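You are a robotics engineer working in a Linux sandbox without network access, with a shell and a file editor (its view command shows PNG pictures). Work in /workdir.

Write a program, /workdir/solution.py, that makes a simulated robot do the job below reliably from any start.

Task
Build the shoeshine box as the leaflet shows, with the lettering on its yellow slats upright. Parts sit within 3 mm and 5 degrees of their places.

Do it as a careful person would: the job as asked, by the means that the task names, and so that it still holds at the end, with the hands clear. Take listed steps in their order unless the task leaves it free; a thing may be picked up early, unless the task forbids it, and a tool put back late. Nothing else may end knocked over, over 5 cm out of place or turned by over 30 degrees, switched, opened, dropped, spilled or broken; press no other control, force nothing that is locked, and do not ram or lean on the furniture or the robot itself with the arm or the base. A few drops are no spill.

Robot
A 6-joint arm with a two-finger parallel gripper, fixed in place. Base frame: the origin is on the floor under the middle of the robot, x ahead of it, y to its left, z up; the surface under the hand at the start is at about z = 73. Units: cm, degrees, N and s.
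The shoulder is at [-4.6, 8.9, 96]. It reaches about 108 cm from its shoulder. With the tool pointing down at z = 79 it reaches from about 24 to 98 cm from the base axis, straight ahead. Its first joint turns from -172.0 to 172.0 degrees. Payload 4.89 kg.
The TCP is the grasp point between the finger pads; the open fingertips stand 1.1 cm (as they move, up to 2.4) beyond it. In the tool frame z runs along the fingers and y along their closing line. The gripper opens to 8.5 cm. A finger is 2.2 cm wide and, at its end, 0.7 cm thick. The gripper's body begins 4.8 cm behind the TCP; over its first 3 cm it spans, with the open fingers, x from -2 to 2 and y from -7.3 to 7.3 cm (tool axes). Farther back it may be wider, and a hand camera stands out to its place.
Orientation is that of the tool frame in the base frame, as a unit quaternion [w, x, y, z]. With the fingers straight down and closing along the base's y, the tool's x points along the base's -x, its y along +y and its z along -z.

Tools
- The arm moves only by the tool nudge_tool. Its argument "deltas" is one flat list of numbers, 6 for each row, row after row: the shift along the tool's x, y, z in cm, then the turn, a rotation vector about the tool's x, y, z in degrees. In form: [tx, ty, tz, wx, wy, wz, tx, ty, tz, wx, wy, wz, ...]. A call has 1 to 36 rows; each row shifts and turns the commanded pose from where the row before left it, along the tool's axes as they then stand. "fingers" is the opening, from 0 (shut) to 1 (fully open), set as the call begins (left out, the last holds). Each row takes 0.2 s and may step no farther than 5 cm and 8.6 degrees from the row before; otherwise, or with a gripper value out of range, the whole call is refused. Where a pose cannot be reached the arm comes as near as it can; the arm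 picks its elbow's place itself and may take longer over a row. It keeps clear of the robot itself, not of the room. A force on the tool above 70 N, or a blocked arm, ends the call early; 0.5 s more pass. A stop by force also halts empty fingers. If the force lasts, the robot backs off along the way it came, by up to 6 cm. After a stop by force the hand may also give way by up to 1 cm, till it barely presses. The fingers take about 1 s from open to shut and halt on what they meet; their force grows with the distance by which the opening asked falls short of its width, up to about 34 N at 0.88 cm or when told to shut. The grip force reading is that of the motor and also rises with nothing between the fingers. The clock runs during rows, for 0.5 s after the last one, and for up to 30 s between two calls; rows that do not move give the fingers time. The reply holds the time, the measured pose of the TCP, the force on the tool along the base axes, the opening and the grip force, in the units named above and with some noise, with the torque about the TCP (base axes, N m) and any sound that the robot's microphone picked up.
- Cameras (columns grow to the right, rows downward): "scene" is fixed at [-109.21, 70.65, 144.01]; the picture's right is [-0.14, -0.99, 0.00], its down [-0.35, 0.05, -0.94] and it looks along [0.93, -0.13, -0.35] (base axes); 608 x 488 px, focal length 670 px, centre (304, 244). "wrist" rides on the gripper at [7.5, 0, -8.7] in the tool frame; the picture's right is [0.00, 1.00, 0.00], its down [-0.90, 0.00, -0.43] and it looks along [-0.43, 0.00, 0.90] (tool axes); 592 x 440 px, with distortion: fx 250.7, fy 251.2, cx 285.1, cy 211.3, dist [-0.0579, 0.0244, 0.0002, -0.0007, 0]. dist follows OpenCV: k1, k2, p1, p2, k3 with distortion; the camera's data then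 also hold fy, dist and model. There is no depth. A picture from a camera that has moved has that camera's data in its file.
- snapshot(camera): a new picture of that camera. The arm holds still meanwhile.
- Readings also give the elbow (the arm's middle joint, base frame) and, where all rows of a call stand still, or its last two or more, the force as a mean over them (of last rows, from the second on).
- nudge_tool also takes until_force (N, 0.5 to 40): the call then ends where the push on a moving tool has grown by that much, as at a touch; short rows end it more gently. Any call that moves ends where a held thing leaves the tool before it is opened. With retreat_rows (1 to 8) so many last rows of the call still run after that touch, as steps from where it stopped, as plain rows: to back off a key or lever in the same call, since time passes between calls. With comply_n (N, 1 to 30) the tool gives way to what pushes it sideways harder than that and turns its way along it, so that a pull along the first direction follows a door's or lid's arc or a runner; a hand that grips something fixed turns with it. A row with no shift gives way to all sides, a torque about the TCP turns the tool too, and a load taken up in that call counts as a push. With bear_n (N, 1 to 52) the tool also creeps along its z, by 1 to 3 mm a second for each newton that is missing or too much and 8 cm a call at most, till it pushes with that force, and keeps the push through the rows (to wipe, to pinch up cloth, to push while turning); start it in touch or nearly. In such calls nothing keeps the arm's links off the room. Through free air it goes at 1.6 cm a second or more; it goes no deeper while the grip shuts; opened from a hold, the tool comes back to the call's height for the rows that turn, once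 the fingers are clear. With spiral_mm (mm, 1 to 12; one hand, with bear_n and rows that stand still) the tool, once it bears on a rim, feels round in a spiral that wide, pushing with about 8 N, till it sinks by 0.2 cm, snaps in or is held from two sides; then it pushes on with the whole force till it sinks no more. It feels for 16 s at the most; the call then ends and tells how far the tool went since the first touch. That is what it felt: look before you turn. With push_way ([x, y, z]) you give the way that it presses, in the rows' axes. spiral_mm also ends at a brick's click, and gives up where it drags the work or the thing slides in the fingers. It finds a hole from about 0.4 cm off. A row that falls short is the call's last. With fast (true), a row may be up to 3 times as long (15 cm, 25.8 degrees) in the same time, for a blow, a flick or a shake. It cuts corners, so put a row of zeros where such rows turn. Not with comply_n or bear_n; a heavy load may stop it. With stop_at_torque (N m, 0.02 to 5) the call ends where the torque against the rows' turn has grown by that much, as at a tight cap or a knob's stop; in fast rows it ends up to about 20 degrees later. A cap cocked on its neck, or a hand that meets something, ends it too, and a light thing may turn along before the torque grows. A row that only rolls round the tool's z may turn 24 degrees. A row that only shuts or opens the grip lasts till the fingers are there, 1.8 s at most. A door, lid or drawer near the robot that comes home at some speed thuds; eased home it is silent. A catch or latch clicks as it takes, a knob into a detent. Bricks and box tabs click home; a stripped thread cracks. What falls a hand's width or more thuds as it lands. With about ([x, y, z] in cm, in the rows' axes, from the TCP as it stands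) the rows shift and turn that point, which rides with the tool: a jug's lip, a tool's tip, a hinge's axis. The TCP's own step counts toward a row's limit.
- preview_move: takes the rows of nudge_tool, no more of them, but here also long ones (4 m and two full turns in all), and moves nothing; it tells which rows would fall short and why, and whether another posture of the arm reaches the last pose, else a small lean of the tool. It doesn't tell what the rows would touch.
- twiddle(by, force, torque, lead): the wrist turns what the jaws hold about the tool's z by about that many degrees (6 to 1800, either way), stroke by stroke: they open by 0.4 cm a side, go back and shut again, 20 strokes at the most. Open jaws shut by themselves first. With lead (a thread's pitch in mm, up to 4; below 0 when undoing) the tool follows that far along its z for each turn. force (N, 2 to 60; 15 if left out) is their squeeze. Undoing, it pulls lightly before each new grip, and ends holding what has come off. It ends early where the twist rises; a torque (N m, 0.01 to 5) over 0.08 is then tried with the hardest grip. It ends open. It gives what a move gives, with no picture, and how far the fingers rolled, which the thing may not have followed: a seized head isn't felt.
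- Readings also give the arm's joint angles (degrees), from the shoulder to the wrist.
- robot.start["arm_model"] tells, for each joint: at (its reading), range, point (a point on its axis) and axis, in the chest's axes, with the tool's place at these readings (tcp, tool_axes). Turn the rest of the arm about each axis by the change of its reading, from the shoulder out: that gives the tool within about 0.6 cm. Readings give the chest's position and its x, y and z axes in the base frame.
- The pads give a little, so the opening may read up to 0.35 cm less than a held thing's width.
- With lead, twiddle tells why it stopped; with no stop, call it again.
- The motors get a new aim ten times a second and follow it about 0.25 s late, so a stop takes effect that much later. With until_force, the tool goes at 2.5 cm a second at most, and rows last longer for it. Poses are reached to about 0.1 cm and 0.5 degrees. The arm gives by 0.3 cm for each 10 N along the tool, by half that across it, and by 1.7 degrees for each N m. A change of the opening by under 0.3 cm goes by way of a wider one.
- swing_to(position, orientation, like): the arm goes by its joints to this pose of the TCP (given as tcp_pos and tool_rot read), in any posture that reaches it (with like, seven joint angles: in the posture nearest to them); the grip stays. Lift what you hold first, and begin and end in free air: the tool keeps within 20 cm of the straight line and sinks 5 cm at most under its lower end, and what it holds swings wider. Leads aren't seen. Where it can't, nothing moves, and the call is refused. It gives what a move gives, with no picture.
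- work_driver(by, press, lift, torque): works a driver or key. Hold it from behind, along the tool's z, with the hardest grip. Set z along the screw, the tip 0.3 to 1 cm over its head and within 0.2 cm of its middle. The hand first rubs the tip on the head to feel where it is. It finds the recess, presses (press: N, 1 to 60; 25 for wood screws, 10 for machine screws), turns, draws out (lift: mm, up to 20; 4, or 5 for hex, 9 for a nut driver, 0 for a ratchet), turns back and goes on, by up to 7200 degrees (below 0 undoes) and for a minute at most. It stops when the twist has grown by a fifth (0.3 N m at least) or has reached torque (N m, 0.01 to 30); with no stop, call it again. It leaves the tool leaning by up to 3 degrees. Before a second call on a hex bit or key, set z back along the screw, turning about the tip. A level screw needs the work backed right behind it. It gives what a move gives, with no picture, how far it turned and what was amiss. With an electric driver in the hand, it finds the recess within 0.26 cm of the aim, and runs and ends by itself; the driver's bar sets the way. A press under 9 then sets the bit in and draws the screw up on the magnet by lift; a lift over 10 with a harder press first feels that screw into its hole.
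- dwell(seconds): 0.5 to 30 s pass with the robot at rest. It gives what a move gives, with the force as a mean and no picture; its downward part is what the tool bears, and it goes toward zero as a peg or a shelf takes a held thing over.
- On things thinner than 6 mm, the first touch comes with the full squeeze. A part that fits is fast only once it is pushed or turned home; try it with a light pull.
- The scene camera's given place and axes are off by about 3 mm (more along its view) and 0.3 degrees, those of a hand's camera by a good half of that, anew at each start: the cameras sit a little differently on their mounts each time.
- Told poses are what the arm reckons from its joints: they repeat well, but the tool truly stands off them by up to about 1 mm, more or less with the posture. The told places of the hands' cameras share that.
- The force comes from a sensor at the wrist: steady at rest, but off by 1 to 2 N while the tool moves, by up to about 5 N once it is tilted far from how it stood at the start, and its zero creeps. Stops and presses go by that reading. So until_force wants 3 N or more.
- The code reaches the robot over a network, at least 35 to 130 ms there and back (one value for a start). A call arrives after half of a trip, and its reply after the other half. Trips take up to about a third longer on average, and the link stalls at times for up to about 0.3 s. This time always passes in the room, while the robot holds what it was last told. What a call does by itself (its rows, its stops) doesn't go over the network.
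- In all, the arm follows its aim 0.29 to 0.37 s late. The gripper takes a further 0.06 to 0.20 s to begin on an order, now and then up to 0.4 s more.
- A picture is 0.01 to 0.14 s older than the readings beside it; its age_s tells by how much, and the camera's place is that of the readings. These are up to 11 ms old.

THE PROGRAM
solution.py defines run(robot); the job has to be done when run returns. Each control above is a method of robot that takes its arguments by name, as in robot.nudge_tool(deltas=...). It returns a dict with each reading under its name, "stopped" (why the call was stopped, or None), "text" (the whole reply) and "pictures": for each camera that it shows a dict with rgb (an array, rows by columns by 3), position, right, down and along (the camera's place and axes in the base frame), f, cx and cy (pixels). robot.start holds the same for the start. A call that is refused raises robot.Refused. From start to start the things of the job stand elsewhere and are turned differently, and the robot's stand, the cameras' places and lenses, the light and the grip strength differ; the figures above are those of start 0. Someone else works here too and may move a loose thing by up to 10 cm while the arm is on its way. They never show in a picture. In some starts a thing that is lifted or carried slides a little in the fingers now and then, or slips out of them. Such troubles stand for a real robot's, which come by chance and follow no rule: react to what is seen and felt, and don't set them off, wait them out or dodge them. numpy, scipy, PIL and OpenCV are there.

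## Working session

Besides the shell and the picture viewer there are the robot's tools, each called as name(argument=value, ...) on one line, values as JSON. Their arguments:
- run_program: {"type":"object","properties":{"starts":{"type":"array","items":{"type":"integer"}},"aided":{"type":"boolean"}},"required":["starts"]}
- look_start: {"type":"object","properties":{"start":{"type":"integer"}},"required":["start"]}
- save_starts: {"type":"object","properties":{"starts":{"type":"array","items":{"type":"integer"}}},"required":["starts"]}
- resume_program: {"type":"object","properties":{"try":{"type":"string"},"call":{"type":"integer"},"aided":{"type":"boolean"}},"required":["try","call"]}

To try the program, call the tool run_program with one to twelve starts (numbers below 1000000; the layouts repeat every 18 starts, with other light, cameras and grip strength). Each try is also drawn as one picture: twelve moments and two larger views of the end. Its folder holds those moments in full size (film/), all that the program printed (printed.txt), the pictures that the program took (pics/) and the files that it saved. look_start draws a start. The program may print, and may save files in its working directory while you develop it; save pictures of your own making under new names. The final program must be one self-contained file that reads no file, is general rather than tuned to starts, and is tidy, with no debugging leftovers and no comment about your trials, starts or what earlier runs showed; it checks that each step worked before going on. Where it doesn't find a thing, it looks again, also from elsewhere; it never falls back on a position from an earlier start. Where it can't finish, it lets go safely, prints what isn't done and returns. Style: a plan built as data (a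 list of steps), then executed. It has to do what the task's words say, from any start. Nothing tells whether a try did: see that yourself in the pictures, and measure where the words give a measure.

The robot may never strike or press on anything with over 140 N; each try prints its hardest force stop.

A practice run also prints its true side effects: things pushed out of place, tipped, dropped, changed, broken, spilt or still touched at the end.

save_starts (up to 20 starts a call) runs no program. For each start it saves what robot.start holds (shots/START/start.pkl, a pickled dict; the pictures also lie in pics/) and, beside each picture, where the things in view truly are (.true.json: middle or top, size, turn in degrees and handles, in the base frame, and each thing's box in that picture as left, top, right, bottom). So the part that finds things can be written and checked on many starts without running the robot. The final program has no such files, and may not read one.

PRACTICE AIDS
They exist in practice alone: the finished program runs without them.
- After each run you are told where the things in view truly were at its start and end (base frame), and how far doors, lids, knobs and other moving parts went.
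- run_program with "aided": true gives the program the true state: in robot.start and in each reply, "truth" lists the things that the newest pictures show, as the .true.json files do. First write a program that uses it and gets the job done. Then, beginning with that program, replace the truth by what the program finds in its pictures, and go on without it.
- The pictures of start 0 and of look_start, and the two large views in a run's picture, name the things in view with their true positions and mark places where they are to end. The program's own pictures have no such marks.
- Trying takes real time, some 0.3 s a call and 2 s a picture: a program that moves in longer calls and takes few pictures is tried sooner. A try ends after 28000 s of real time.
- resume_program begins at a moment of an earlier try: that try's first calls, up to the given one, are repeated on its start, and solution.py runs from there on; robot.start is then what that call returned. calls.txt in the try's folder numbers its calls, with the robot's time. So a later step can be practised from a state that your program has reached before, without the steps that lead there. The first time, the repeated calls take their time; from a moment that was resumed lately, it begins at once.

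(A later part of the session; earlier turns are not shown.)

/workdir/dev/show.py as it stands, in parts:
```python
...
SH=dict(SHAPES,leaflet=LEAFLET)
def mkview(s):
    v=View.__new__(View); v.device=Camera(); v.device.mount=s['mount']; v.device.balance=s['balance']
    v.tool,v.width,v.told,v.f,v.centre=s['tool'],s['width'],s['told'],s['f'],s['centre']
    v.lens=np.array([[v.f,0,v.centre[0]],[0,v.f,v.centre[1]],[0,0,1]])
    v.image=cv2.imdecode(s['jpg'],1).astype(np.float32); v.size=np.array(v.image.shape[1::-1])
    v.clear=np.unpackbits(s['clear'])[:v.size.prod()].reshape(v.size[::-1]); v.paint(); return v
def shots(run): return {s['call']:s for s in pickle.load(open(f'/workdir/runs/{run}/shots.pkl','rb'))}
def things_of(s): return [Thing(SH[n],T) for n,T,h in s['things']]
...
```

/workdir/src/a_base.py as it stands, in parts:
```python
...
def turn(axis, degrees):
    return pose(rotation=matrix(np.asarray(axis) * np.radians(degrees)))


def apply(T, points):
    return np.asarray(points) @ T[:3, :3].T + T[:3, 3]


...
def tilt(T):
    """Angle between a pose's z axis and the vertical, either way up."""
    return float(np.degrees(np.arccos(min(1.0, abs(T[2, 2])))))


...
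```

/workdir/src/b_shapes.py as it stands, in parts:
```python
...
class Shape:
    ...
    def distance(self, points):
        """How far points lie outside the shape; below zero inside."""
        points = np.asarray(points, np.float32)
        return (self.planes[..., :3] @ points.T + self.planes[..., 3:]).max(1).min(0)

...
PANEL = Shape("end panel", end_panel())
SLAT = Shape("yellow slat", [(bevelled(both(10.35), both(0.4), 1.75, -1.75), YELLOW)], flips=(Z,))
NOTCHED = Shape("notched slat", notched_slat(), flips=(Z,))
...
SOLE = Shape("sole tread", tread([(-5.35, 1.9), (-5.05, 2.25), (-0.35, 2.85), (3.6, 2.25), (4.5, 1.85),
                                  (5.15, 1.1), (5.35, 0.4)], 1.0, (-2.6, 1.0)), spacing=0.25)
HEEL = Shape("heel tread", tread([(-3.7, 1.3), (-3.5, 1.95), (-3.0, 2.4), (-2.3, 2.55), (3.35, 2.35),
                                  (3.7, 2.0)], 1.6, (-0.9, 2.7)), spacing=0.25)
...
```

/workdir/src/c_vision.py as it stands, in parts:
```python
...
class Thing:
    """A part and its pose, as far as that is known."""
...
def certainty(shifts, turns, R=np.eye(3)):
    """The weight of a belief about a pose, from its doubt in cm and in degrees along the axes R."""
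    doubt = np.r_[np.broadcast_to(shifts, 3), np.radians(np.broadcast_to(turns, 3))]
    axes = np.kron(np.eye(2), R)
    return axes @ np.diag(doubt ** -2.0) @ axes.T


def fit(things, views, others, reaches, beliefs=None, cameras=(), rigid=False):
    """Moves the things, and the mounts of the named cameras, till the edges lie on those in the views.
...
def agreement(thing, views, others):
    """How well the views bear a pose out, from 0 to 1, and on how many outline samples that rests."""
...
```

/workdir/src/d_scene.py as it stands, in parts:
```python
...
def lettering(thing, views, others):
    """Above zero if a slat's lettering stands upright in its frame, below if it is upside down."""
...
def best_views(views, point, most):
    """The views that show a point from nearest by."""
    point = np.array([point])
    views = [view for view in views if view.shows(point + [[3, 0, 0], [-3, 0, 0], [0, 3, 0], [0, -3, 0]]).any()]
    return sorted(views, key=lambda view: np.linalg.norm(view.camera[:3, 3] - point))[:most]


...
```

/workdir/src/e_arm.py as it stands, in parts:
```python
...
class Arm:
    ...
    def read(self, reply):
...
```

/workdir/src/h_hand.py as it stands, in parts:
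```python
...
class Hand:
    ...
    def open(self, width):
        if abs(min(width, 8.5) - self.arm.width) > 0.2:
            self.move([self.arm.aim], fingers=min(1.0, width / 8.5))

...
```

```bash
cd /workdir && cat > dev/t8.py <<'EOF'
import sys; runs=sys.argv[1:]; sys.argv=sys.argv[:1]; __name__='x'
exec(open('/workdir/dev/show.py').read())
import re,collections
TW={PANEL: turn(Z,180), NOTCHED: turn(X,180), SOLE: turn(Z,180), HEEL: turn(Z,180)}
res=collections.defaultdict(list)
for run in runs:
    S=shots(run); n=0
    for l in open(f'runs/{run}/log.txt'):
        m=re.match(r'\[(\d+)\]   confirm (.*?) \[\(([\d.]+)',l)
        if not m or float(m.group(3))<0.3: continue
        s=S[int(m.group(1))]; sh=SH[m.group(2)]
        if sh not in TW and sh is not SLAT: continue
        v=mkview(s); things=things_of(s); th=min((t for t in things if t.shape is sh),key=lambda t:t.distance([apply(s['tool'],[0,0,7])])[0])
        others=[t for t in things if t is not th]
        if sh is SLAT:
            res[sh.name+(' flat' if tilt(th.T)>30 else '')].append(lettering(th,[v],others)); continue
        q=[]
        for T in (th.T,th.T@TW[sh]):
            t=Thing(sh,T); fit([t],[v],others,(6,4,2.5,1.5),{t:(T,certainty(.15,1.2))}); q.append(agreement(t,[v],others)[0])
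        res[sh.name].append(q[0]-q[1])
    views=[mkview(s) for c,s in S.items() if c<23 and s['camera']=='wrist']; s=S[min(c for c in S if c>23)]
    for v in views: v.device.mount=s['mount']
    things=things_of(s)
    for th in things:
        if th.shape is SLAT: res['survey letters'].append(lettering(th,best_views(views,th.middle,7),things))
for k,v in res.items(): print(k,len(v),np.sort(v)[:12].round(2),np.median(v).round(2))
EOF
python3 dev/t8.py 015_start3{6,7,8,9} 016_start4{6,7} > /tmp/a.txt & python3 dev/t8.py 015_start4{0,1,2,3} 016_start{49,50} > /tmp/b.txt; wait; cat /tmp/a.txt /tmp/b.txt
```

```text
yellow slat flat 3 [0.41 0.48 0.48] 0.48
yellow slat 20 [0. 0. 0. 0. 0. 0. 0. 0. 0. 0. 0. 0.] 0.0
end panel 16 [0.03 0.07 0.08 0.1  0.1  0.1  0.11 0.12 0.12 0.12 0.13 0.13] 0.12
notched slat 34 [-0.02 -0.01 -0.01 -0.01 -0.01 -0.01 -0.   -0.   -0.   -0.   -0.   -0.  ] 0.01
heel tread 33 [-0.    0.01  0.04  0.04  0.05  0.05  0.06  0.07  0.07  0.08  0.09  0.1 ] 0.12
sole tread 37 [0.13 0.14 0.16 0.19 0.19 0.2  0.21 0.21 0.21 0.23 0.24 0.25] 0.28
survey letters 12 [0.81 0.85 0.91 0.92 0.95 0.96 0.96 1.02 1.02 1.12 1.16 2.82] 0.96
end panel 16 [0.09 0.09 0.1  0.1  0.11 0.12 0.12 0.12 0.12 0.12 0.12 0.13] 0.12
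yellow slat 17 [0. 0. 0. 0. 0. 0. 0. 0. 0. 0. 0. 0.] 0.0
notched slat 28 [-0.02 -0.02 -0.02 -0.02 -0.02 -0.01 -0.01 -0.01 -0.01 -0.   -0.   -0.  ] 0.01
heel tread 66 [0.02 0.03 0.05 0.06 0.06 0.06 0.07 0.07 0.07 0.08 0.08 0.08] 0.13
sole tread 22 [0.19 0.2  0.2  0.21 0.21 0.24 0.27 0.28 0.28 0.29 0.29 0.29] 0.29
survey letters 12 [0.74 0.81 0.91 0.97 1.02 1.06 1.06 1.13 1.15 1.18 1.22 3.34] 1.06
yellow slat flat 3 [0.41 0.51 0.51] 0.51
```

```bash
cd /workdir && wc -l src/*.py && cat src/a_base.py src/b_shapes.py
```

```text
   100 src/a_base.py
   198 src/b_shapes.py
   398 src/c_vision.py
   151 src/d_scene.py
   141 src/e_arm.py
   244 src/f_room.py
   284 src/g_plan.py
   106 src/h_hand.py
   235 src/i_eyes.py
   234 src/j_work.py
  2091 total
"""Builds the shoeshine box of the leaflet. Lengths are in cm, poses are 4 x 4 matrices."""
import copy
import functools
import itertools
from dataclasses import dataclass, replace

import cv2
import numpy as np
from numpy.linalg import inv
from scipy import ndimage
from scipy.spatial import ConvexHull
from scipy.spatial.transform import Rotation

TABLE = 73.0
LOW, HIGH, CELL = np.array([-30.0, -15.0]), np.array([110.0, 110.0]), 0.5  # the mapped area and its grain
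X, Y, Z = np.eye(3)


class Trouble(Exception):
    """An action did not work out."""


def note(*words):
    print(*words, flush=True)


# ---------------------------------------------------------------- poses

def pose(position=(0, 0, 0), rotation=None):
    T = np.eye(4)
    T[:3, 3] = position
    if rotation is not None:
        T[:3, :3] = rotation
    return T


def matrix(rotvec):
    return cv2.Rodrigues(np.array(rotvec, float))[0]


def rotvec(R):
    return Rotation.from_matrix(R[:3, :3]).as_rotvec()


def shift(x=0.0, y=0.0, z=0.0):
    return pose((x, y, z))


def turn(axis, degrees):
    return pose(rotation=matrix(np.asarray(axis) * np.radians(degrees)))


def apply(T, points):
    return np.asarray(points) @ T[:3, :3].T + T[:3, 3]


def raised(T, height):
    return shift(z=height) @ T


def unit(v):
    return v / (np.linalg.norm(v, axis=-1, keepdims=True) + 1e-12)


def wrap(degrees):
    return (degrees + 180.0) % 360.0 - 180.0


def heading(v):
    return float(np.degrees(np.arctan2(v[1], v[0])))


def gap(A, B):
    """Distance and angle between two poses."""
    return np.linalg.norm(A[:3, 3] - B[:3, 3]), np.degrees(np.linalg.norm(rotvec(inv(A) @ B)))


def lean_and_yaw(R):
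    """Splits a rotation into a lean (rotation vector) that follows a turn about the vertical."""
    axis = np.cross(Z, R[:3, 2])
    lean = unit(axis) * np.arctan2(np.linalg.norm(axis), R[2, 2])
    return lean, heading(matrix(-lean) @ R[:3, 0])


def tilt(T):
    """Angle between a pose's z axis and the vertical, either way up."""
    return float(np.degrees(np.arccos(min(1.0, abs(T[2, 2])))))


def slant(tool):
    """How far the fingers point away from straight down."""
    return float(np.degrees(np.arccos(np.clip(-tool[2, 2], -1, 1))))


DOWN = turn(Y, 180)


def hand_pose(position, yaw, lean=(0, 0, 0)):
    """Fingers down, with the hand camera looking toward the heading yaw."""
    return pose(position, matrix(lean)) @ turn(Z, yaw) @ DOWN


# ---------------------------------------------------------------- shapes

class Shape:
    """A union of convex solids, each given as (corners, colour), sampled along its edges and faces."""

    def __init__(self, name, solids, circles=(), flips=(), spacing=0.4):
        self.name = name
        self.flips = [np.eye(4)] + [turn(axis, 180) for axis in flips]
        self.hulls = [ConvexHull(np.array(corners, float)) for corners, _ in solids]
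        self.colours = [colour for _, colour in solids]
        self.solids = [hull.points[hull.vertices] for hull in self.hulls]
        planes = [np.unique(hull.equations.round(5), axis=0) for hull in self.hulls]
        most = max(map(len, planes))
        self.planes = np.array([np.resize(p, (most, 4)) for p in planes], np.float32)
        self.corners = np.vstack(self.solids)
        self.middle, self.half = (self.corners.min(0) + self.corners.max(0)) / 2, np.ptp(self.corners, axis=0) / 2
        self.radius = np.linalg.norm(self.corners - self.middle, axis=1).max()
        self.sample_edges(circles, spacing)
        self.sample_faces(1.5 * spacing)
        points = np.vstack([self.corners, self.edge, self.skin[::3]])
        self.probes = points[np.unique(np.floor(points / (1.3 * spacing)), axis=0, return_index=True)[1]]
        self.probes = np.unique(np.vstack([self.corners, self.probes]), axis=0)

    def distance(self, points):
        """How far points lie outside the shape; below zero inside."""
        points = np.asarray(points, np.float32)
        return (self.planes[..., :3] @ points.T + self.planes[..., 3:]).max(1).min(0)

    def upmost(self, T):
        """Of the poses that look the same as this one, the one that is most nearly upright."""
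        return max((T @ flip for flip in self.flips), key=lambda T: round(T[2, 2], 1))

    def nearest(self, points, limit):
        """The least distance of any of the points, up to a limit."""
        points = points[(np.abs(points - self.middle) < self.half + limit).all(1)]
        return min(limit, self.distance(points).min()) if len(points) else limit

    def hit(self, origin, rays):
        """For each ray, the multiple of its length at which it enters the shape."""
        result = np.full(len(rays), np.inf)
        near = np.linalg.norm(np.cross(unit(rays), self.middle - origin), axis=1) < self.radius
        if near.any():
            rate = self.planes[..., :3] @ rays[near].T.astype(np.float32)
            rate[np.abs(rate) < 1e-7] = 1e-7
            t = -(self.planes[..., :3] @ origin.astype(np.float32) + self.planes[..., 3])[..., None] / rate
            enter, leave = np.where(rate < 0, t, -np.inf).max(1), np.where(rate > 0, t, np.inf).min(1)
            result[near] = np.where((enter < leave) & (enter > 0), enter, np.inf).min(0)
        return result

    def sample_edges(self, circles, spacing):
        rows = []
        for hull, colour in zip(self.hulls, self.colours):
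            for i, face in enumerate(hull.simplices):
                for k, j in enumerate(hull.neighbors[i]):
                    n1, n2 = hull.equations[i, :3], hull.equations[j, :3]
                    if i < j and n1 @ n2 < 0.999:
                        a, b = hull.points[np.delete(face, k)]
                        count = int(round(np.linalg.norm(b - a) / spacing))
                        rows += [[*a + (b - a) * (s + 0.5) / count, *unit(b - a), *n1, *n2, colour]
                                 for s in range(count)]
        rows = np.array(rows)
        point, n1, n2 = rows[:, :3], rows[:, 6:9], rows[:, 9:12]
        bare = [self.distance(point + 0.03 * a - 0.01 * unit(b - a * (a * b).sum(1)[:, None])) > 0
                for a, b in ((n1, n2), (n2, n1))]
        rows = [*rows[bare[0] & bare[1]]]
        for centre, radius, up in circles:
            for angle in np.arange(12) * np.pi / 6:
                out = np.array([np.cos(angle), np.sin(angle), 0])
                rows.append([*centre + radius * out, *np.cross(Z, out), *up * Z, *-out, self.colours[0]])
        rows = np.array(rows)
        self.edge, self.edge_way = rows[:, :3], rows[:, 3:6]
        self.edge_normals, self.edge_colour = rows[:, 6:12].reshape(-1, 2, 3), rows[:, 12].astype(int)

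    def sample_faces(self, spacing):
        rows, rng = [], np.random.default_rng(0)
        for hull, colour in zip(self.hulls, self.colours):
            for face, plane in zip(hull.simplices, hull.equations):
                a, b, c = hull.points[face]
                count = np.linalg.norm(np.cross(b - a, c - a)) / 2 / spacing ** 2
                rows += [[*p, *plane[:3], colour]
                         for p in rng.dirichlet([1, 1, 1], int(count + rng.random())) @ [a, b, c]]
        rows = np.array(rows)
        rows = rng.permutation(rows[self.distance(rows[:, :3] + 0.03 * rows[:, 3:6]) > 0])
        self.skin, self.skin_normal, self.skin_colour = rows[:, :3], rows[:, 3:6], rows[:, 6].astype(int)


def block(xs, ys, zs):
    return np.array(list(itertools.product(xs, ys, zs)), float)


def both(half):
    return -half, half


def mirrored(outline):
    return list(outline) + [(a, -b) for a, b in outline]


def slab(outline, zs):
    return [(x, y, z) for x, y in outline for z in zs]


def bevelled(xs, ys, root, tip, bevel=0.13, length=0.2):
    """A block that narrows at its tip."""
    inset = np.array([bevel, -bevel])
    neck = tip - np.sign(tip - root) * length
    return np.vstack([block(xs, ys, (root, neck)), block(xs + inset, ys + inset, [tip])])


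def slotted_board(half_x, half_y, half_z, half_slot):
    zs = both(half_z)
    solids = [block(both(SLOT_X - 0.65), both(half_slot), zs)]
    for s in (-1, 1):
        solids.append(block(both(half_x), (s * half_slot, s * half_y), zs))
        solids.append(block((s * (SLOT_X + 0.65), s * half_x), both(half_slot), zs))
    return [(solid, BROWN) for solid in solids]


def end_panel():
    gable = [(x, s * y, z) for x in both(0.6) for s in (-1, 1) for y, z in ((7.4, 0), (7.4, 7.5), (2.8, 13.5))]
    ribs = [bevelled((0.6, 1.4), (y - 0.45, y + 0.45), 0, 7.3) for y in (-6.95, -5.15, 5.15, 6.95)]
    tenons = [bevelled(both(0.6), both(3.0), 0, -1.3), bevelled(both(0.6), both(1.5), 13.5, 14.8, 0.18, 0.28)]
    return [(gable, BLUE)] + [(solid, TAN) for solid in tenons + ribs]


def notched_slat():
    teeth = [(-10.35, -5.35), (-4.65, -0.35), (0.35, 4.65), (5.35, 10.35)]
    bar = bevelled(both(10.35), both(0.4), 0.55, -1.75)
    return [(bar, RED)] + [(bevelled(xs, both(0.4), 0.55, 1.75), RED) for xs in teeth]


def tread(outline, height, pegs):
    outline = np.array(mirrored(outline))
    rubber = outline * (1 - 0.24 / outline.max(0))
    ring = [(np.cos(a), np.sin(a)) for a in np.arange(8) * np.pi / 4]
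    peg = np.array(slab(0.4 * np.array(ring), (0, -0.85)) + slab(0.27 * np.array(ring), [-1.1]))
    solids = [(slab(outline, (0, height)), TAN), (slab(rubber, (height, height + 0.3)), DARK)]
    return solids + [(peg + x * X, TAN) for x in pegs]


BLUE, RED, YELLOW, BROWN, TAN, PAPER, DARK = range(7)
SLOT_X, GROOVE_Y, NOTCH_X, HOLES_X = 11.0, 6.05, 5.0, (4.0, 7.6)

FLOOR = Shape("floor board", slotted_board(13.5, 8.2, 0.8, 3.05), flips=(Z,))
PANEL = Shape("end panel", end_panel())
SLAT = Shape("yellow slat", [(bevelled(both(10.35), both(0.4), 1.75, -1.75), YELLOW)], flips=(Z,))
NOTCHED = Shape("notched slat", notched_slat(), flips=(Z,))
DIVIDER = Shape("divider", [(bevelled(both(0.3), both(5.4), 5.85, 0, 0.1, 0.15), TAN),
                            (block(both(0.3), both(6.9), (5.85, 8.2)), TAN)], flips=(Z,))
TOP = Shape("top board", slotted_board(12.8, 2.8, 0.7, 1.55), flips=(X, Y, Z),
            circles=[(np.array([s * x, 0, 0.7 * up]), 0.45, up) for x in HOLES_X for s in (-1, 1) for up in (-1, 1)])
SOLE = Shape("sole tread", tread([(-5.35, 1.9), (-5.05, 2.25), (-0.35, 2.85), (3.6, 2.25), (4.5, 1.85),
                                  (5.15, 1.1), (5.35, 0.4)], 1.0, (-2.6, 1.0)), spacing=0.25)
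HEEL = Shape("heel tread", tread([(-3.7, 1.3), (-3.5, 1.95), (-3.0, 2.4), (-2.3, 2.55), (3.35, 2.35),
                                  (3.7, 2.0)], 1.6, (-0.9, 2.7)), spacing=0.25)
LEAFLET = Shape("leaflet", [([(x, y, z) for x in both(21.0) for y, z in ((0, 0), (12.3, 26.5), (19.3, 0))], PAPER)],
                spacing=1.2)
LETTERING = ("  ######  ###  ###   ######  ######       ######  ###  ###  ##  ###  ###  ###### ",
             " ###  ##  ###  ###  ###  ##  ###         ###  ##  ###  ###  ##  #### ###  ###    ",
             "  ###     ########  ##   ##  ###          ####    ########  ##  ########  ###    ",
             "    ###   ########  ##   ##  #####          ####  ########  ##  ########  #####  ",
             "     #### ###  ###  ##   ##  ###              ### ###  ###  ##  ########  ###    ",
             " ###  ### ###  ###  ###  ##  ###         ###  ### ###  ###  ##  ### ####  ###    ",
             "  ######  ###  ###   #####   ######       ######  ###  ###  ##  ###  ###  ###### ")


def fingertip(width):
    """How far the fingertips stand beyond the TCP at this opening."""
    return -3.27 + np.sqrt(5.715 ** 2 - (width / 2 - 0.48) ** 2)


def hand_shape(width):
    """The gripper at an opening, with its camera, in the tool frame."""
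    return hand_at(round(min(max(float(width), 0.0), 8.5), 1))


@functools.cache
def hand_at(width):
    def link(half_x, *joints):
        return [(x, y + 0.6 * dy, z + 0.6 * dz) for x in both(half_x) for y, z in joints
                for dy, dz in ((1, 0), (0.7, 0.7), (0, 1), (-0.7, 0.7), (-1, 0), (0, -1), (0.7, -0.7))]

    tip, w = fingertip(width), width / 2
    elbow = 5.6 + 0.9 * np.sqrt(width / 8.5), -6.3 - 2.3 * width / 8.5
    finger = [block(both(1.1), (w, w + 0.65), (tip - 3.75, tip)),
              block(both(0.8), (w + 0.6, w + 1.3), (tip - 4.0, tip - 0.65)),
              link(1.35, (w + 0.75, tip - 4.3), (w + 2.4, tip - 4.9)),
              link(1.95, (w + 0.75, tip - 4.9), (1.27, -7.5)),
              link(1.35, (w + 2.4, tip - 4.9), elbow, (3.5, -9.5))]
    ring = [(3.8 * np.cos(a), 3.8 * np.sin(a)) for a in np.arange(12) * np.pi / 6]
    solids = [np.multiply(solid, (1, s, 1)) for s in both(1) for solid in finger]
    solids += [np.vstack([block(both(1.5), both(2.2), [-4.85]), block(both(1.5), both(4.2), (-8.2, -10.2))]),
               slab(ring, (-10.2, -19.0)), block((-5.5, -3.3), both(1.3), (-12.0, -8.2)),
               [(x, y, z) for y in both(1.3) for x, z in ((6.35, -9.4), (8.75, -8.3), (9.75, -10.5), (7.4, -11.6))],
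               [(x, y, z) for y in both(0.6) for x, z in ((3.7, -12.6), (3.7, -11.6), (6.8, -10.3), (7.2, -11.1))]]
    return Shape("hand", [(solid, DARK) for solid in solids], spacing=0.8)
```

```bash
cd /workdir && cat src/c_vision.py src/d_scene.py
```

```text
# ---------------------------------------------------------------- pictures

# For each colour: the range of its hue (degrees), and the saturations at which it begins, is full, fades and ends.
COLOURS = {BLUE: (-125, -85, (0.10, 0.22, 8, 9)), RED: (15, 36, (0.22, 0.42, 8, 9)),
           YELLOW: (62, 78, (0.28, 0.48, 8, 9)), BROWN: (44, 54, (0.12, 0.28, 8, 9)),
           TAN: (52, 65, (0.09, 0.26, 0.7, 1.0)), PAPER: (46, 68, (0.02, 0.15, 0.28, 0.42)),
           DARK: (-180, 180, (-2, -1, 0.12, 0.24))}
EDGE = DARK  # where the colours are stacked for a search, edges take the place of grey


class Thing:
    """A part and its pose, as far as that is known."""

    def __init__(self, shape, T=None):
        self.shape, self.T, self.lost = shape, T, T is None
        self.moves = self.doubts = 0

    @property
    def middle(self):
        return apply(self.T, self.shape.middle)

    @property
    def corners(self):
        return apply(self.T, self.shape.corners)

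    def distance(self, points):
        return self.shape.distance(apply(inv(self.T), points))

    def motion(self, step):
        """The move that shifts it and turns it about its middle, from six numbers."""
        return pose(self.middle + step[:3], matrix(step[3:])) @ pose(-self.middle)


class Camera:
    """What is learned about a camera: how it sits on its mount, and its colour cast."""

    def __init__(self):
        self.mount, self.balance = np.eye(4), np.ones(3)


class View:
    """A picture freed from lens distortion, with its camera and the parts' colours in it."""
    MARGIN = 10

    def __init__(self, picture, device, tool, width, body=((), ())):
        self.device, self.tool, self.width = device, tool, width
        axes = np.transpose([picture["right"], picture["down"], picture["along"]])
        self.told = pose(picture["position"], Rotation.from_matrix(axes).as_matrix())
        f, cx, cy = picture["f"], picture["cx"] - 0.5, picture["cy"] - 0.5
        self.f, self.centre = f, np.array([cx, cy]) + self.MARGIN
        lens = np.array([[f, 0, cx], [0, picture.get("fy", f), cy], [0, 0, 1]])
        self.lens = np.array([[f, 0, self.centre[0]], [0, f, self.centre[1]], [0, 0, 1]])
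        rgb = np.asarray(picture["rgb"], np.uint8)
        self.size = np.array(rgb.shape[1::-1]) + 2 * self.MARGIN
        maps = cv2.initUndistortRectifyMap(lens, np.array(picture.get("dist", [0.0] * 5), float), None, self.lens,
                                           tuple(self.size), cv2.CV_32FC1)
        self.image = cv2.remap(rgb, *maps, cv2.INTER_CUBIC, borderMode=cv2.BORDER_REPLICATE).astype(np.float32)
        self.clear = cv2.remap(np.ones(rgb.shape[:2], np.uint8), *maps, cv2.INTER_NEAREST)
        self.clear &= 1 - cv2.dilate(self.robot_outline(body), np.ones((7, 7), np.uint8))
        self.clear = cv2.erode(self.clear, np.ones((5, 5), np.uint8), borderValue=0)
        self.paint()

    def paint(self):
        """Works out how well each pixel fits each colour, from 0 to 255."""
        red, green, blue = cv2.split(cv2.GaussianBlur(self.image * np.float32(self.device.balance), (0, 0), 0.6))
        level = (red + green + blue) / 3 + 8
        a, b = (red - green) / level, ((red + green) / 2 - blue) / level
        hue, saturation = np.degrees(np.arctan2(b, a)), np.hypot(a, b)
        slack = 3.0 + 150.0 / (1 + level * saturation) ** 1.3
        self.layers = [np.uint8(255 * np.exp(-0.5 * ((hue - np.clip(hue, low, high)) / slack) ** 2)
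                                * np.interp(saturation, steps, (0, 1, 1, 0)))
                       for low, high, steps in COLOURS.values()]

    def edges(self):
        """How near each pixel is to a clear edge, from 0 to 255."""
        smooth = np.log(cv2.GaussianBlur(self.image, (0, 0), 0.8).clip(0) + 15)
        slope = np.hypot(cv2.Sobel(smooth, -1, 1, 0), cv2.Sobel(smooth, -1, 0, 1)).max(2)
        return cv2.blur(cv2.dilate(np.uint8(np.interp(slope, (0.15, 0.6), (0, 255))), np.ones((2, 2))), (2, 2), anchor=(0, 0))

    @property
    def camera(self):
        return self.told @ self.device.mount

    def project(self, points):
        local = apply(inv(self.camera), points)
        return local[..., :2] / np.maximum(local[..., 2:], 0.5) * self.f + self.centre, local

    def rays(self, pixels):
        flat = (np.asarray(pixels, float) - self.centre) / self.f
        return np.c_[flat, np.ones(len(flat))] @ self.camera[:3, :3].T

    def at(self, layer, pixels):
        """A layer's values at the nearest pixels."""
        pixels = np.clip(np.rint(pixels), 0, self.size - 1).astype(int)
        return layer[pixels[..., 1], pixels[..., 0]]

    def tint(self, colours, pixels):
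        """How well each pixel (or row of pixels) fits the colour named for it, from 0 to 1."""
        result = np.zeros(pixels.shape[:-1])
        for colour in np.unique(colours):
            chosen = pixels[colours == colour]
            result[colours == colour] = sample(self.layers[colour], chosen.reshape(len(chosen), -1, 2)).reshape(
                chosen.shape[:-1]) / 255
        return result

    def shows(self, points):
        pixels, local = self.project(points)
        return (local[:, 2] > 2) & (self.at(self.clear, pixels) > 0)

    def outline(self, solids, T):
        mask = np.zeros(self.size[::-1], np.uint8)
        for corners in solids:
            pixels, local = self.project(apply(T, corners))
            if local[:, 2].min() > 0.5:
                cv2.fillConvexPoly(mask, cv2.convexHull(np.rint(pixels * 4).astype(np.int32)), 1, shift=2)
        return mask

    def clear_of(self, things):
        """The pixels that show the room, but none of the things."""
        clear = self.clear.copy()
        for thing in things:
            clear &= 1 - cv2.dilate(self.outline(thing.shape.solids, thing.T), np.ones((5, 5)))
        return clear

    def robot_outline(self, body):
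        """The fingers; for a camera that stands apart from them, the whole hand and the balls that fill the arm."""
        solids = hand_shape(self.width).solids
        if np.linalg.norm(self.told[:3, 3] - self.tool[:3, 3]) < 15:
            return self.outline(solids[:11], self.tool)
        mask = self.outline(solids, self.tool)
        for middle, radius in zip(*body):
            pixel, local = self.project(middle)
            cv2.circle(mask, np.rint(pixel).astype(int).tolist(), int(self.f * radius / max(local[2], 10)), 1, -1)
        return mask


def sample(layer, pixels):
    pixels = pixels.astype(np.float32)
    return cv2.remap(layer, pixels[..., 0], pixels[..., 1], cv2.INTER_LINEAR, borderMode=cv2.BORDER_REPLICATE)


def hidden(view, points, things):
    """Which of the points lie behind one of the things."""
    eye = view.camera[:3, 3]
    rays = points - eye
    rays *= 1 - 0.06 / np.linalg.norm(rays, axis=1, keepdims=True)
    result = np.zeros(len(points), bool)
    for thing in things:
        result |= thing.shape.hit(apply(inv(thing.T), eye), rays @ thing.T[:3, :3]) < 1
    return result


def visible_edges(view, thing, others):
    """The edge samples that a view shows, and for each whether it lies on an outline or on a crease."""
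    shape, T = thing.shape, thing.T
    facing = np.einsum("ijk,ik->ij", shape.edge_normals, unit(apply(inv(T), view.camera[:3, 3]) - shape.edge))
    points = apply(T, shape.edge + 0.02 * shape.edge_normals.sum(1))
    keep = np.flatnonzero((facing.max(1) > 0) & view.shows(points))
    if len(keep):
        keep = keep[~hidden(view, points[keep], [thing] + others)]
    return keep, facing[keep].min(1) <= 0


def visible_skin(view, thing, others, most=250):
    """The face samples that a view shows."""
    shape, T = thing.shape, thing.T
    skin, normal = shape.skin[:most], shape.skin_normal[:most]
    facing = (normal * unit(apply(inv(T), view.camera[:3, 3]) - skin)).sum(1)
    points = apply(T, skin + 0.02 * normal)
    keep = np.flatnonzero((facing > 0.15) & view.shows(points))
    return keep[~hidden(view, points[keep], [thing] + others)] if len(keep) else keep


# ---------------------------------------------------------------- fitting shapes to pictures

def match_edges(view, thing, seen, reach, pivot=0.0):
    """Looks across each visible edge for a step in the picture, up to reach pixels off.

    Gives how the edge's place depends on the thing's pose and on the camera's mount, the offsets and their weights.
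    """
    shape, T = thing.shape, thing.T
    keep, rim = seen
    points = apply(T, shape.edge[keep])
    pixels, local = view.project(points)
    along = view.project(points + 0.1 * shape.edge_way[keep] @ T[:3, :3].T)[0] - pixels
    length = np.linalg.norm(along, axis=1) * local[:, 2] / (0.1 * view.f)
    along = unit(along)
    across = along[:, ::-1] * [1, -1]
    outward = view.project(points + 0.1 * shape.edge_normals[keep].sum(1) @ T[:3, :3].T)[0] - pixels
    across *= np.where((across * outward).sum(1) < 0, -1, 1)[:, None]

    steps = np.arange(-np.ceil(reach) - 1.5, np.ceil(reach) + 1.6, 0.5)
    line = pixels[:, None] + steps[:, None] * across[:, None]
    profile = sum(sample(view.image, line + k * along[:, None]) for k in (-1, 0, 1)) / 3
    change = profile[:, 2:] - profile[:, :-2]
    grey = change.mean(2, keepdims=True)
    slope = np.sqrt(grey[..., 0] ** 2 + 3 * ((change - grey) ** 2).sum(2))
    slope *= (90 / (30 + profile.mean((1, 2))))[:, None] ** 0.7
    before, strength, after, steps = slope[:, 1:-3], slope[:, 2:-2], slope[:, 3:-1], steps[3:-3]
    tint = view.tint(shape.edge_colour[keep], line)
    inside, outside = np.maximum(tint[:, :-6], tint[:, 2:-4]), tint[:, 6:]
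    fitting = np.where(rim[:, None], inside * (1 - 0.6 * outside), 0.4 * np.maximum(inside, outside)) + 0.03
    worth = np.clip((strength - 3) / 15, 0, 1) * fitting * ((strength >= before) & (strength > after))
    best = np.arange(len(keep)), (worth * np.minimum(strength, 60) ** 0.3
                                  * np.exp(-0.5 * (steps / (0.7 * reach)) ** 2)).argmax(1)
    a, b, c = before[best], strength[best], after[best]
    offset = steps[best[1]] + 0.5 * np.clip(0.5 * (a - c) / (a - 2 * b + c - 1e-6), -0.5, 0.5)

    by_camera = np.c_[across, -(across * local[:, :2]).sum(1) / local[:, 2]] * view.f / local[:, 2:]
    by_world = by_camera @ view.camera[:3, :3].T
    rates = np.c_[by_world, np.cross(points - pivot, by_world), -by_camera, -np.cross(local, by_camera)]
    return rates, offset, worth[best] * np.minimum(1, 1.5 * length)


def certainty(shifts, turns, R=np.eye(3)):
    """The weight of a belief about a pose, from its doubt in cm and in degrees along the axes R."""
    doubt = np.r_[np.broadcast_to(shifts, 3), np.radians(np.broadcast_to(turns, 3))]
    axes = np.kron(np.eye(2), R)
    return axes @ np.diag(doubt ** -2.0) @ axes.T


def fit(things, views, others, reaches, beliefs=None, cameras=(), rigid=False):
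    """Moves the things, and the mounts of the named cameras, till the edges lie on those in the views.

    A belief is a pose and its certainty. Rigid things move as one with the first of them.
    """
    members = list(things[:1] if rigid else things) + list(cameras)
    seen, places = {}, {}
    for reach in reaches:
        prior = np.kron(np.eye(len(members)), certainty(1.5, 12.0))
        pull = np.zeros(len(prior))
        for member, (T, weight) in (beliefs or {}).items():
            if member in cameras:
                off = np.r_[(inv(member.mount) @ T)[:3, 3], rotvec(inv(member.mount) @ T)]
            else:
                off = np.r_[apply(T, member.shape.middle) - member.middle, rotvec(T @ inv(member.T))]
            own = slice(6 * members.index(member), 6 * members.index(member) + 6)
            prior[own, own] += weight
            pull[own] = weight @ off
        rows = []
        for thing in things:
            if thing not in places or np.abs(thing.corners - places[thing]).max() > 0.25:
                around = [other for other in dict.fromkeys([*others, *things]) if other is not thing]
                seen[thing], places[thing] = [visible_edges(view, thing, around) for view in views], thing.corners
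            leader = things[0] if rigid else thing
            for view, (keep, rim) in zip(views, seen[thing]):
                chosen = rim | (reach < 2.6)
                if chosen.sum() > 2:
                    rates, offset, weight = match_edges(view, thing, (keep[chosen], rim[chosen]), reach, leader.middle)
                    columns = np.concatenate([np.arange(6) + 6 * members.index(member)
                                              for member in (leader, view.device) if member in members])
                    rows.append((columns, rates[:, :len(columns)], offset, weight / max(1.0, weight.sum() / 60)))
        step = np.zeros(len(pull))
        for scale in (0.8, 0.5, 0.35, 0.3):
            normal, push = prior.copy(), pull.copy()
            for columns, rates, offset, weight in rows:
                weight = 3.0 / reach * weight / (1 + ((offset - rates @ step[columns]) / (scale * reach)) ** 2) ** 2
                normal[np.ix_(columns, columns)] += rates.T @ (rates * weight[:, None])
                push[columns] += rates.T @ (weight * offset)
            step = np.linalg.solve(normal, push)
        for member, change in zip(members, step.reshape(-1, 6)):
            if member in cameras:
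                member.mount = member.mount @ pose(change[:3], matrix(change[3:]))
            else:
                move = member.motion(change)
                for thing in things if rigid else [member]:
                    thing.T = move @ thing.T


def agreement(thing, views, others):
    """How well the views bear a pose out, from 0 to 1, and on how many outline samples that rests."""
    others = [other for other in others if other is not thing]
    edges, faces = [np.zeros(0)], [np.zeros(0)]
    for view in views:
        keep, rim = visible_edges(view, thing, others)
        if rim.sum() > 2:
            _, offset, weight = match_edges(view, thing, (keep[rim], rim[rim]), 1.5)
            edges.append(np.minimum(1, 3 * weight) * np.exp(-0.5 * (offset / 0.9) ** 2))
            keep = visible_skin(view, thing, others)
            if len(keep):
                faces.append(view.tint(thing.shape.skin_colour[keep],
                                       view.project(apply(thing.T, thing.shape.skin[keep]))[0]))
    edges, faces = np.concatenate(edges), np.concatenate(faces)
    return edges.sum() / (len(edges) + 5) * min(1.0, (faces.sum() + 1) / (len(faces) + 2) / 0.6), len(edges)


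# ---------------------------------------------------------------- finding shapes

class Cloud:
    """How much each spot above the table has each colour, taken over several views."""

    def __init__(self, views, low=LOW, high=HIGH, without=()):
        self.low = np.r_[low, TABLE - 1.0]
        self.count = ((np.r_[high, TABLE + 19.0] - self.low) / CELL).astype(int) + 1
        total = np.zeros((*self.count[::-1], 8), np.float32)
        for view in views:
            rows, columns = np.indices(view.size[::-1])
            steep = -unit(view.rays(np.c_[columns.ravel(), rows.ravel()]))[:, 2].reshape(rows.shape)
            weight = np.float32(view.clear_of(without) * np.clip(steep, 0, 1) ** 2)
            layers = np.dstack(view.layers[:EDGE] + [view.edges(), np.full_like(view.clear, 255)]) * weight[..., None]
            halves = [np.ascontiguousarray(half, np.uint8) for half in np.dsplit(layers, 2)]
            for k in range(self.count[2]):
                plane = np.c_[CELL * np.eye(4, 2), np.r_[self.low + k * CELL * Z, 1]]
                warp = view.lens @ inv(view.camera)[:3] @ plane
                for i, half in enumerate(halves):
                    total[k, ..., 4 * i:4 * i + 4] += cv2.warpPerspective(
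                        half, warp, tuple(self.count[:2]), flags=cv2.WARP_INVERSE_MAP | cv2.INTER_LINEAR)
        self.values = np.ascontiguousarray(np.moveaxis(total[..., :7] / (total[..., 7:] + 40), 3, 0))

    def spots(self, colour, height, least):
        """The places at a height that have a colour."""
        k = min(int(round((height - self.low[2]) / CELL)), self.count[2] - 1)
        j, i = np.nonzero(self.values[colour, k] > least)
        return self.low + CELL * np.c_[i, j, np.full(len(i), k)]

    def cells(self, points, colours):
        i, j, k = np.moveaxis(np.rint(points / CELL).astype(int), -1, 0)
        return ((colours * self.count[2] + k) * self.count[1] + j) * self.count[0] + i

    def smooth(self, points, colours):
        i, j, k = np.moveaxis((points - self.low) / CELL, -1, 0)
        stack = self.values.reshape(-1, *self.values.shape[2:])
        k = np.clip(k, 0, self.count[2] - 1) + colours * self.count[2]
        return ndimage.map_coordinates(stack, [k, j, i], order=1, prefilter=False)


def template(shape, attitude):
    """Points of a shape and around it, with the colours that they should and should not have."""
    colour, R = shape.colours[0], attitude[:3, :3]
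    rng = np.random.default_rng(0)
    upper = shape.edge_normals @ R[2]
    rim = rng.permutation(np.flatnonzero((upper.max(1) > 0.4) & (shape.edge_colour == colour)))[:60]
    side = shape.edge_normals[rim, upper[rim].argmin(1)]
    inside = shape.edge[rim] - 0.1 * side
    around = shape.edge[rim] + 0.08 * shape.radius ** 0.5 * 3 * side + 0.3 * R[2]
    skin = np.flatnonzero((shape.skin_normal @ R[2] > -0.5) & (shape.skin_colour == colour))[:50]
    rubber = np.flatnonzero((shape.skin_normal @ R[2] > 0.7) & (shape.skin_colour == DARK))[:30]
    around = around[shape.distance(around) > 0.3]
    groups = [(inside, colour, 0.4), (shape.skin[skin], colour, 0.4), (around, colour, -0.6),
              (shape.edge[rim], EDGE, 0.5), (around + 0.5 * R[2], EDGE, -0.3)]
    if len(rubber):
        core = shape.middle + 0.7 * (shape.skin[rubber] - shape.middle)
        groups = [(inside, colour, 1.0), (core, colour, -0.8), (around, colour, -0.5), (shape.edge[rim], EDGE, 0.5)]
    if shape is LEAFLET:
        sheet = shape.skin[(shape.skin[:, 2] < 8) & (shape.skin_normal[:, 1] < -0.5)][:80]
        foot = block(np.linspace(-20, 20, 30), [0], [0])
        groups = [(foot, EDGE, 0.4), (sheet, PAPER, 0.9), (foot - 1.5 * Y, PAPER, -0.4), (foot - 1.5 * Y, EDGE, -0.3)]
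        for x in both(21):
            side = np.linspace((x, 0, 0), (x, 7.4, 15.9), 16)
            groups += [(side, EDGE, 0.4), (side[:6] * (1.08, 1, 0), PAPER, -0.2)]
    return (np.vstack([g[0] for g in groups]), np.concatenate([np.full(len(g[0]), g[1]) for g in groups]),
            np.concatenate([np.full(len(g[0]), g[2] / len(g[0])) for g in groups]))


def search(cloud, shape, attitude, most):
    """The best places and turns for a shape that lies in a given way, with their scores."""
    points, colours, weights = template(shape, attitude)
    points = apply(attitude, points)
    sure = np.flatnonzero((weights > 0) & (colours == colours[0]))
    anchor = points[sure[np.linalg.norm(points[sure] - points[sure].mean(0), axis=1).argmin()]]
    spots = cloud.spots(colours[0], anchor[2], 0.25)
    if not len(spots):
        return []
    bases = cloud.cells(spots - cloud.low, 0)
    symmetric = any(abs((attitude @ flip @ inv(attitude))[2, 2] - 1) < 0.01 for flip in shape.flips[1:])
    yaws = np.arange(0, 180 if symmetric else 360, np.clip(35 / shape.radius, 2, 8))
    values = cloud.values.ravel()
    scores = np.array([values.take(bases[:, None] + cloud.cells(apply(turn(Z, yaw), points - anchor), colours),
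                                   mode="clip") @ np.float32(weights) for yaw in yaws])
    found = []
    for flat in np.argsort(-scores.ravel())[:6000]:
        i, j = divmod(flat, len(spots))
        T = pose([*spots[j, :2], anchor[2]]) @ turn(Z, yaws[i]) @ pose(-anchor) @ attitude
        if scores[i, j] < max(0.1, 0.4 * scores.max()) or len(found) == most:
            break
        middle = apply(T, shape.middle)
        if all(shape.distance([apply(inv(other), middle)])[0] > 0.8 for _, other in found):
            found.append((scores[i, j], T))
    return found


def polish(cloud, thing):
    """Lets a pose climb to where the cloud fits it best, tilting as well; gives the score."""
    points, colours, weights = template(thing.shape, thing.T)
    rng = np.random.default_rng(0)
    arms = np.maximum(np.ptp(thing.shape.corners, axis=0)[[1, 0, 0]], np.ptp(thing.shape.corners, axis=0)[[2, 2, 1]])
    spread = np.r_[0.4, 0.4, 0.4, 0.9 / arms]
    for shrink in 0.85 ** np.arange(12):
        steps = rng.normal(size=(50, 6)) * spread * shrink
        turns = Rotation.from_rotvec(steps[:, 3:] @ thing.T[:3, :3].T)
        local = (points - thing.shape.middle) @ thing.T[:3, :3].T
        trials = np.einsum("nij,pj->npi", turns.as_matrix(), local) + (thing.middle + steps[:, :3])[:, None]
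        scores = cloud.smooth(trials, colours) @ weights
        best = np.argsort(-scores)[:8]
        thing.T = thing.motion(np.r_[steps[best, :3].mean(0), turns[best].as_rotvec().mean(0)]) @ thing.T
    return scores[best].mean()


# ---------------------------------------------------------------- the scene

def lying(height, axis=X, degrees=0):
    return shift(z=TABLE + height) @ turn(axis, degrees)


# How many there are of each shape, and the ways that it usually lies.
STOCK = {
    PANEL: (2, [lying(1.6)]),
    FLOOR: (1, [lying(0.8)]),
    DIVIDER: (3, [lying(0.5)]),
    TOP: (1, [lying(1.0), lying(2.1)]),
    NOTCHED: (2, [lying(2.0), lying(0.6, X, 90), lying(1.8, X, 50)]),
    SLAT: (2, [lying(2.0), lying(0.6, X, 90), lying(1.8, X, 50)]),
    SOLE: (1, [lying(1.0), lying(1.6)]),
    HEEL: (1, [lying(1.0), lying(1.6)]),
}


def tumbled(shape, levels):
    """The many ways that a shape may lie after a fall, on things as high as the levels."""
    rolls = [turn(Y if shape.half[0] < 1.5 else X, degrees) for degrees in range(-150, 181, 30)]
    rolls += [turn(X if shape.half[0] < 1.5 else Y, degrees) for degrees in (-90, -30, -12, 12, 30, 90)]
    ways = []
    for T in rolls:
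        if not any(np.allclose((T @ flip)[2], other[2], atol=0.01) for other in ways for flip in shape.flips):
            ways.append(T)
    return [raised(T, TABLE + level - apply(T, shape.corners)[:, 2].min()) for T in ways for level in levels]


# Moves that leave a shape's outline nearly the same.
ROCKING = [turn(Z, 180)] + [turn(axis, degrees) for axis in (X, Y) for degrees in both(10)]
LOOKALIKES = {PANEL: [turn(Z, 180)], NOTCHED: [turn(X, 180)], DIVIDER: [shift(y=1.5), shift(y=-1.5)],
              SOLE: ROCKING, HEEL: ROCKING}


def overlap(thing, other):
    """How deep two things reach into each other, where they do."""
    if np.linalg.norm(thing.middle - other.middle) > thing.shape.radius + other.shape.radius:
        return 0.0
    return max(np.mean(b.distance(apply(a.T, a.shape.skin[:200])) < 0.15) for a, b in ((thing, other), (other, thing)))


def lettering(thing, views, others):
    """Above zero if a slat's lettering stands upright in its frame, below if it is upside down."""
    ink = cv2.GaussianBlur(np.float32([[c == "#" for c in row] for row in LETTERING]), (0, 0), 1.0, sigmaY=0.3)
    ink = (ink - ink.mean(1, keepdims=True)) - (ink - ink.mean(1, keepdims=True))[::-1, ::-1]
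    x, z = np.meshgrid(np.linspace(-6, 6, ink.shape[1]), np.linspace(1.05, -1.05, ink.shape[0]))
    total = 0.0
    for view in views:
        toward = unit(apply(inv(thing.T), view.camera[:3, 3]))[1]
        side = np.sign(toward)
        points = apply(thing.T, np.c_[-side * x.ravel(), np.full(x.size, 0.42 * side), z.ravel()])
        free = view.shows(points) & ~hidden(view, points, [other for other in others if other is not thing])
        if abs(toward) > 0.2 and free.mean() > 0.3:
            free, shade = free.reshape(x.shape), sample(view.image, view.project(points)[0].reshape(*x.shape, 2))[..., 0]
            shade = (shade - (shade * free).sum(1, keepdims=True) / (free.sum(1, keepdims=True) + 1e-6)) * free
            total -= (unit(shade.ravel()) @ unit(ink.ravel())) * abs(toward)
    return total


def settle(thing, views, others, reaches=(5, 3.5, 2.5, 1.5)):
    """Fits a rough pose and those that look like it, and keeps the best; gives how well the views bear it out."""
    quality = -1.0
    for twist in [np.eye(4)] + LOOKALIKES.get(thing.shape, []):
        trial = Thing(thing.shape, thing.T @ twist)
        fit([trial], views, others, reaches)
        value = agreement(trial, views, others)[0]
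        if value > quality:
            quality, thing.T = value, trial.T
        if quality < 0.15:
            break
    if thing.shape is SLAT and lettering(thing, views, others) < 0:
        thing.T = thing.T @ turn(X, 180)
    return quality


def best_fit(thing, views, others, starts, weight, favour=0.03):
    """Fits from several poses and keeps the best, the first one in case of doubt; gives its agreement."""
    others, results = [other for other in others if other is not thing], []
    for T in starts:
        trial = Thing(thing.shape, T)
        fit([trial], views, others, (7, 4.5, 2.5, 1.5), {trial: (T, weight)})
        values, counts = np.transpose([agreement(trial, [view], others) for view in views])
        counts = np.minimum(counts, 30)
        results.append((values @ counts / max(counts.sum(), 20), trial.T))
    quality, thing.T = max(results, key=lambda entry: entry[0] + favour * (entry is results[0]))
    return quality


def best_views(views, point, most):
    """The views that show a point from nearest by."""
    point = np.array([point])
    views = [view for view in views if view.shows(point + [[3, 0, 0], [-3, 0, 0], [0, 3, 0], [0, -3, 0]]).any()]
    return sorted(views, key=lambda view: np.linalg.norm(view.camera[:3, 3] - point))[:most]


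def find(shape, count, attitudes, cloud, views, others, least=0.3):
    """Up to count things of a shape that the views show, besides the others."""
    rough = sorted((entry for attitude in attitudes for entry in search(cloud, shape, attitude, count + 3)),
                   key=lambda entry: -entry[0])
    trials = []
    for score, T in rough[:3 * count + 4 + len(attitudes) // 3]:
        thing = Thing(shape, T)
        trials += [(score, Thing(shape, T)), (polish(cloud, thing), thing)]
    found = []
    for _, thing in sorted(trials, key=lambda entry: -entry[0]):
        sure = [other for quality, other in found if quality > 0.7]
        if len(sure) >= count or any(overlap(thing, other) > 0.3 for other in sure + others):
            continue
        around = others + sure
        quality = settle(thing, best_views(views, thing.middle, 7), around)
        if thing.corners[:, 2].min() > TABLE - 1.0:
            found.append((quality, thing))
    result = []
    for quality, thing in sorted(found, key=lambda entry: -entry[0]):
        if quality > least and len(result) < count and all(overlap(thing, other) < 0.3 for other in others + result):
            result.append(thing)
    return result


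def find_leaflet(cloud, parts):
    """The leaflet, which faces the parts and stands clear of them."""
    middles = np.array([part.middle for part in parts])
    for _, T in search(cloud, LEAFLET, lying(0.0), 12):
        leaflet = Thing(LEAFLET, T)
        if leaflet.distance(middles).min() > 0 and apply(inv(T), middles)[:, 1].mean() < -5:
            return leaflet


def find_racks(views, things):
    """Spots at which something low and brown stands on the table, besides the things."""
    return Cloud(views, without=things).spots(BROWN, TABLE + 1.0, 0.42)


def white_balance(device, views):
    """Sets a camera's colour cast so that the table is grey."""
    grid = block(range(-10, 90, 2), range(-10, 100, 2), [TABLE])
    grid = grid[np.abs(np.hypot(grid[:, 0], grid[:, 1]) - 65) < 20]
    colours = np.vstack([view.at(cv2.blur(view.image, (5, 5)), view.project(grid[view.shows(grid)])[0])
                         for view in views])
    colours = colours[(colours.mean(1) > 25) & (colours.mean(1) < 200)]
    colours, grey = colours / colours.mean(1, keepdims=True), np.ones(3)
    for radius in (0.2, 0.12, 0.07, 0.05, 0.05):
        near = colours[np.linalg.norm(colours - grey, axis=1) < radius]
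        grey = np.median(near, 0) if len(near) > 20 else grey
    device.balance = 1 / grey
    for view in views:
        view.paint()
```

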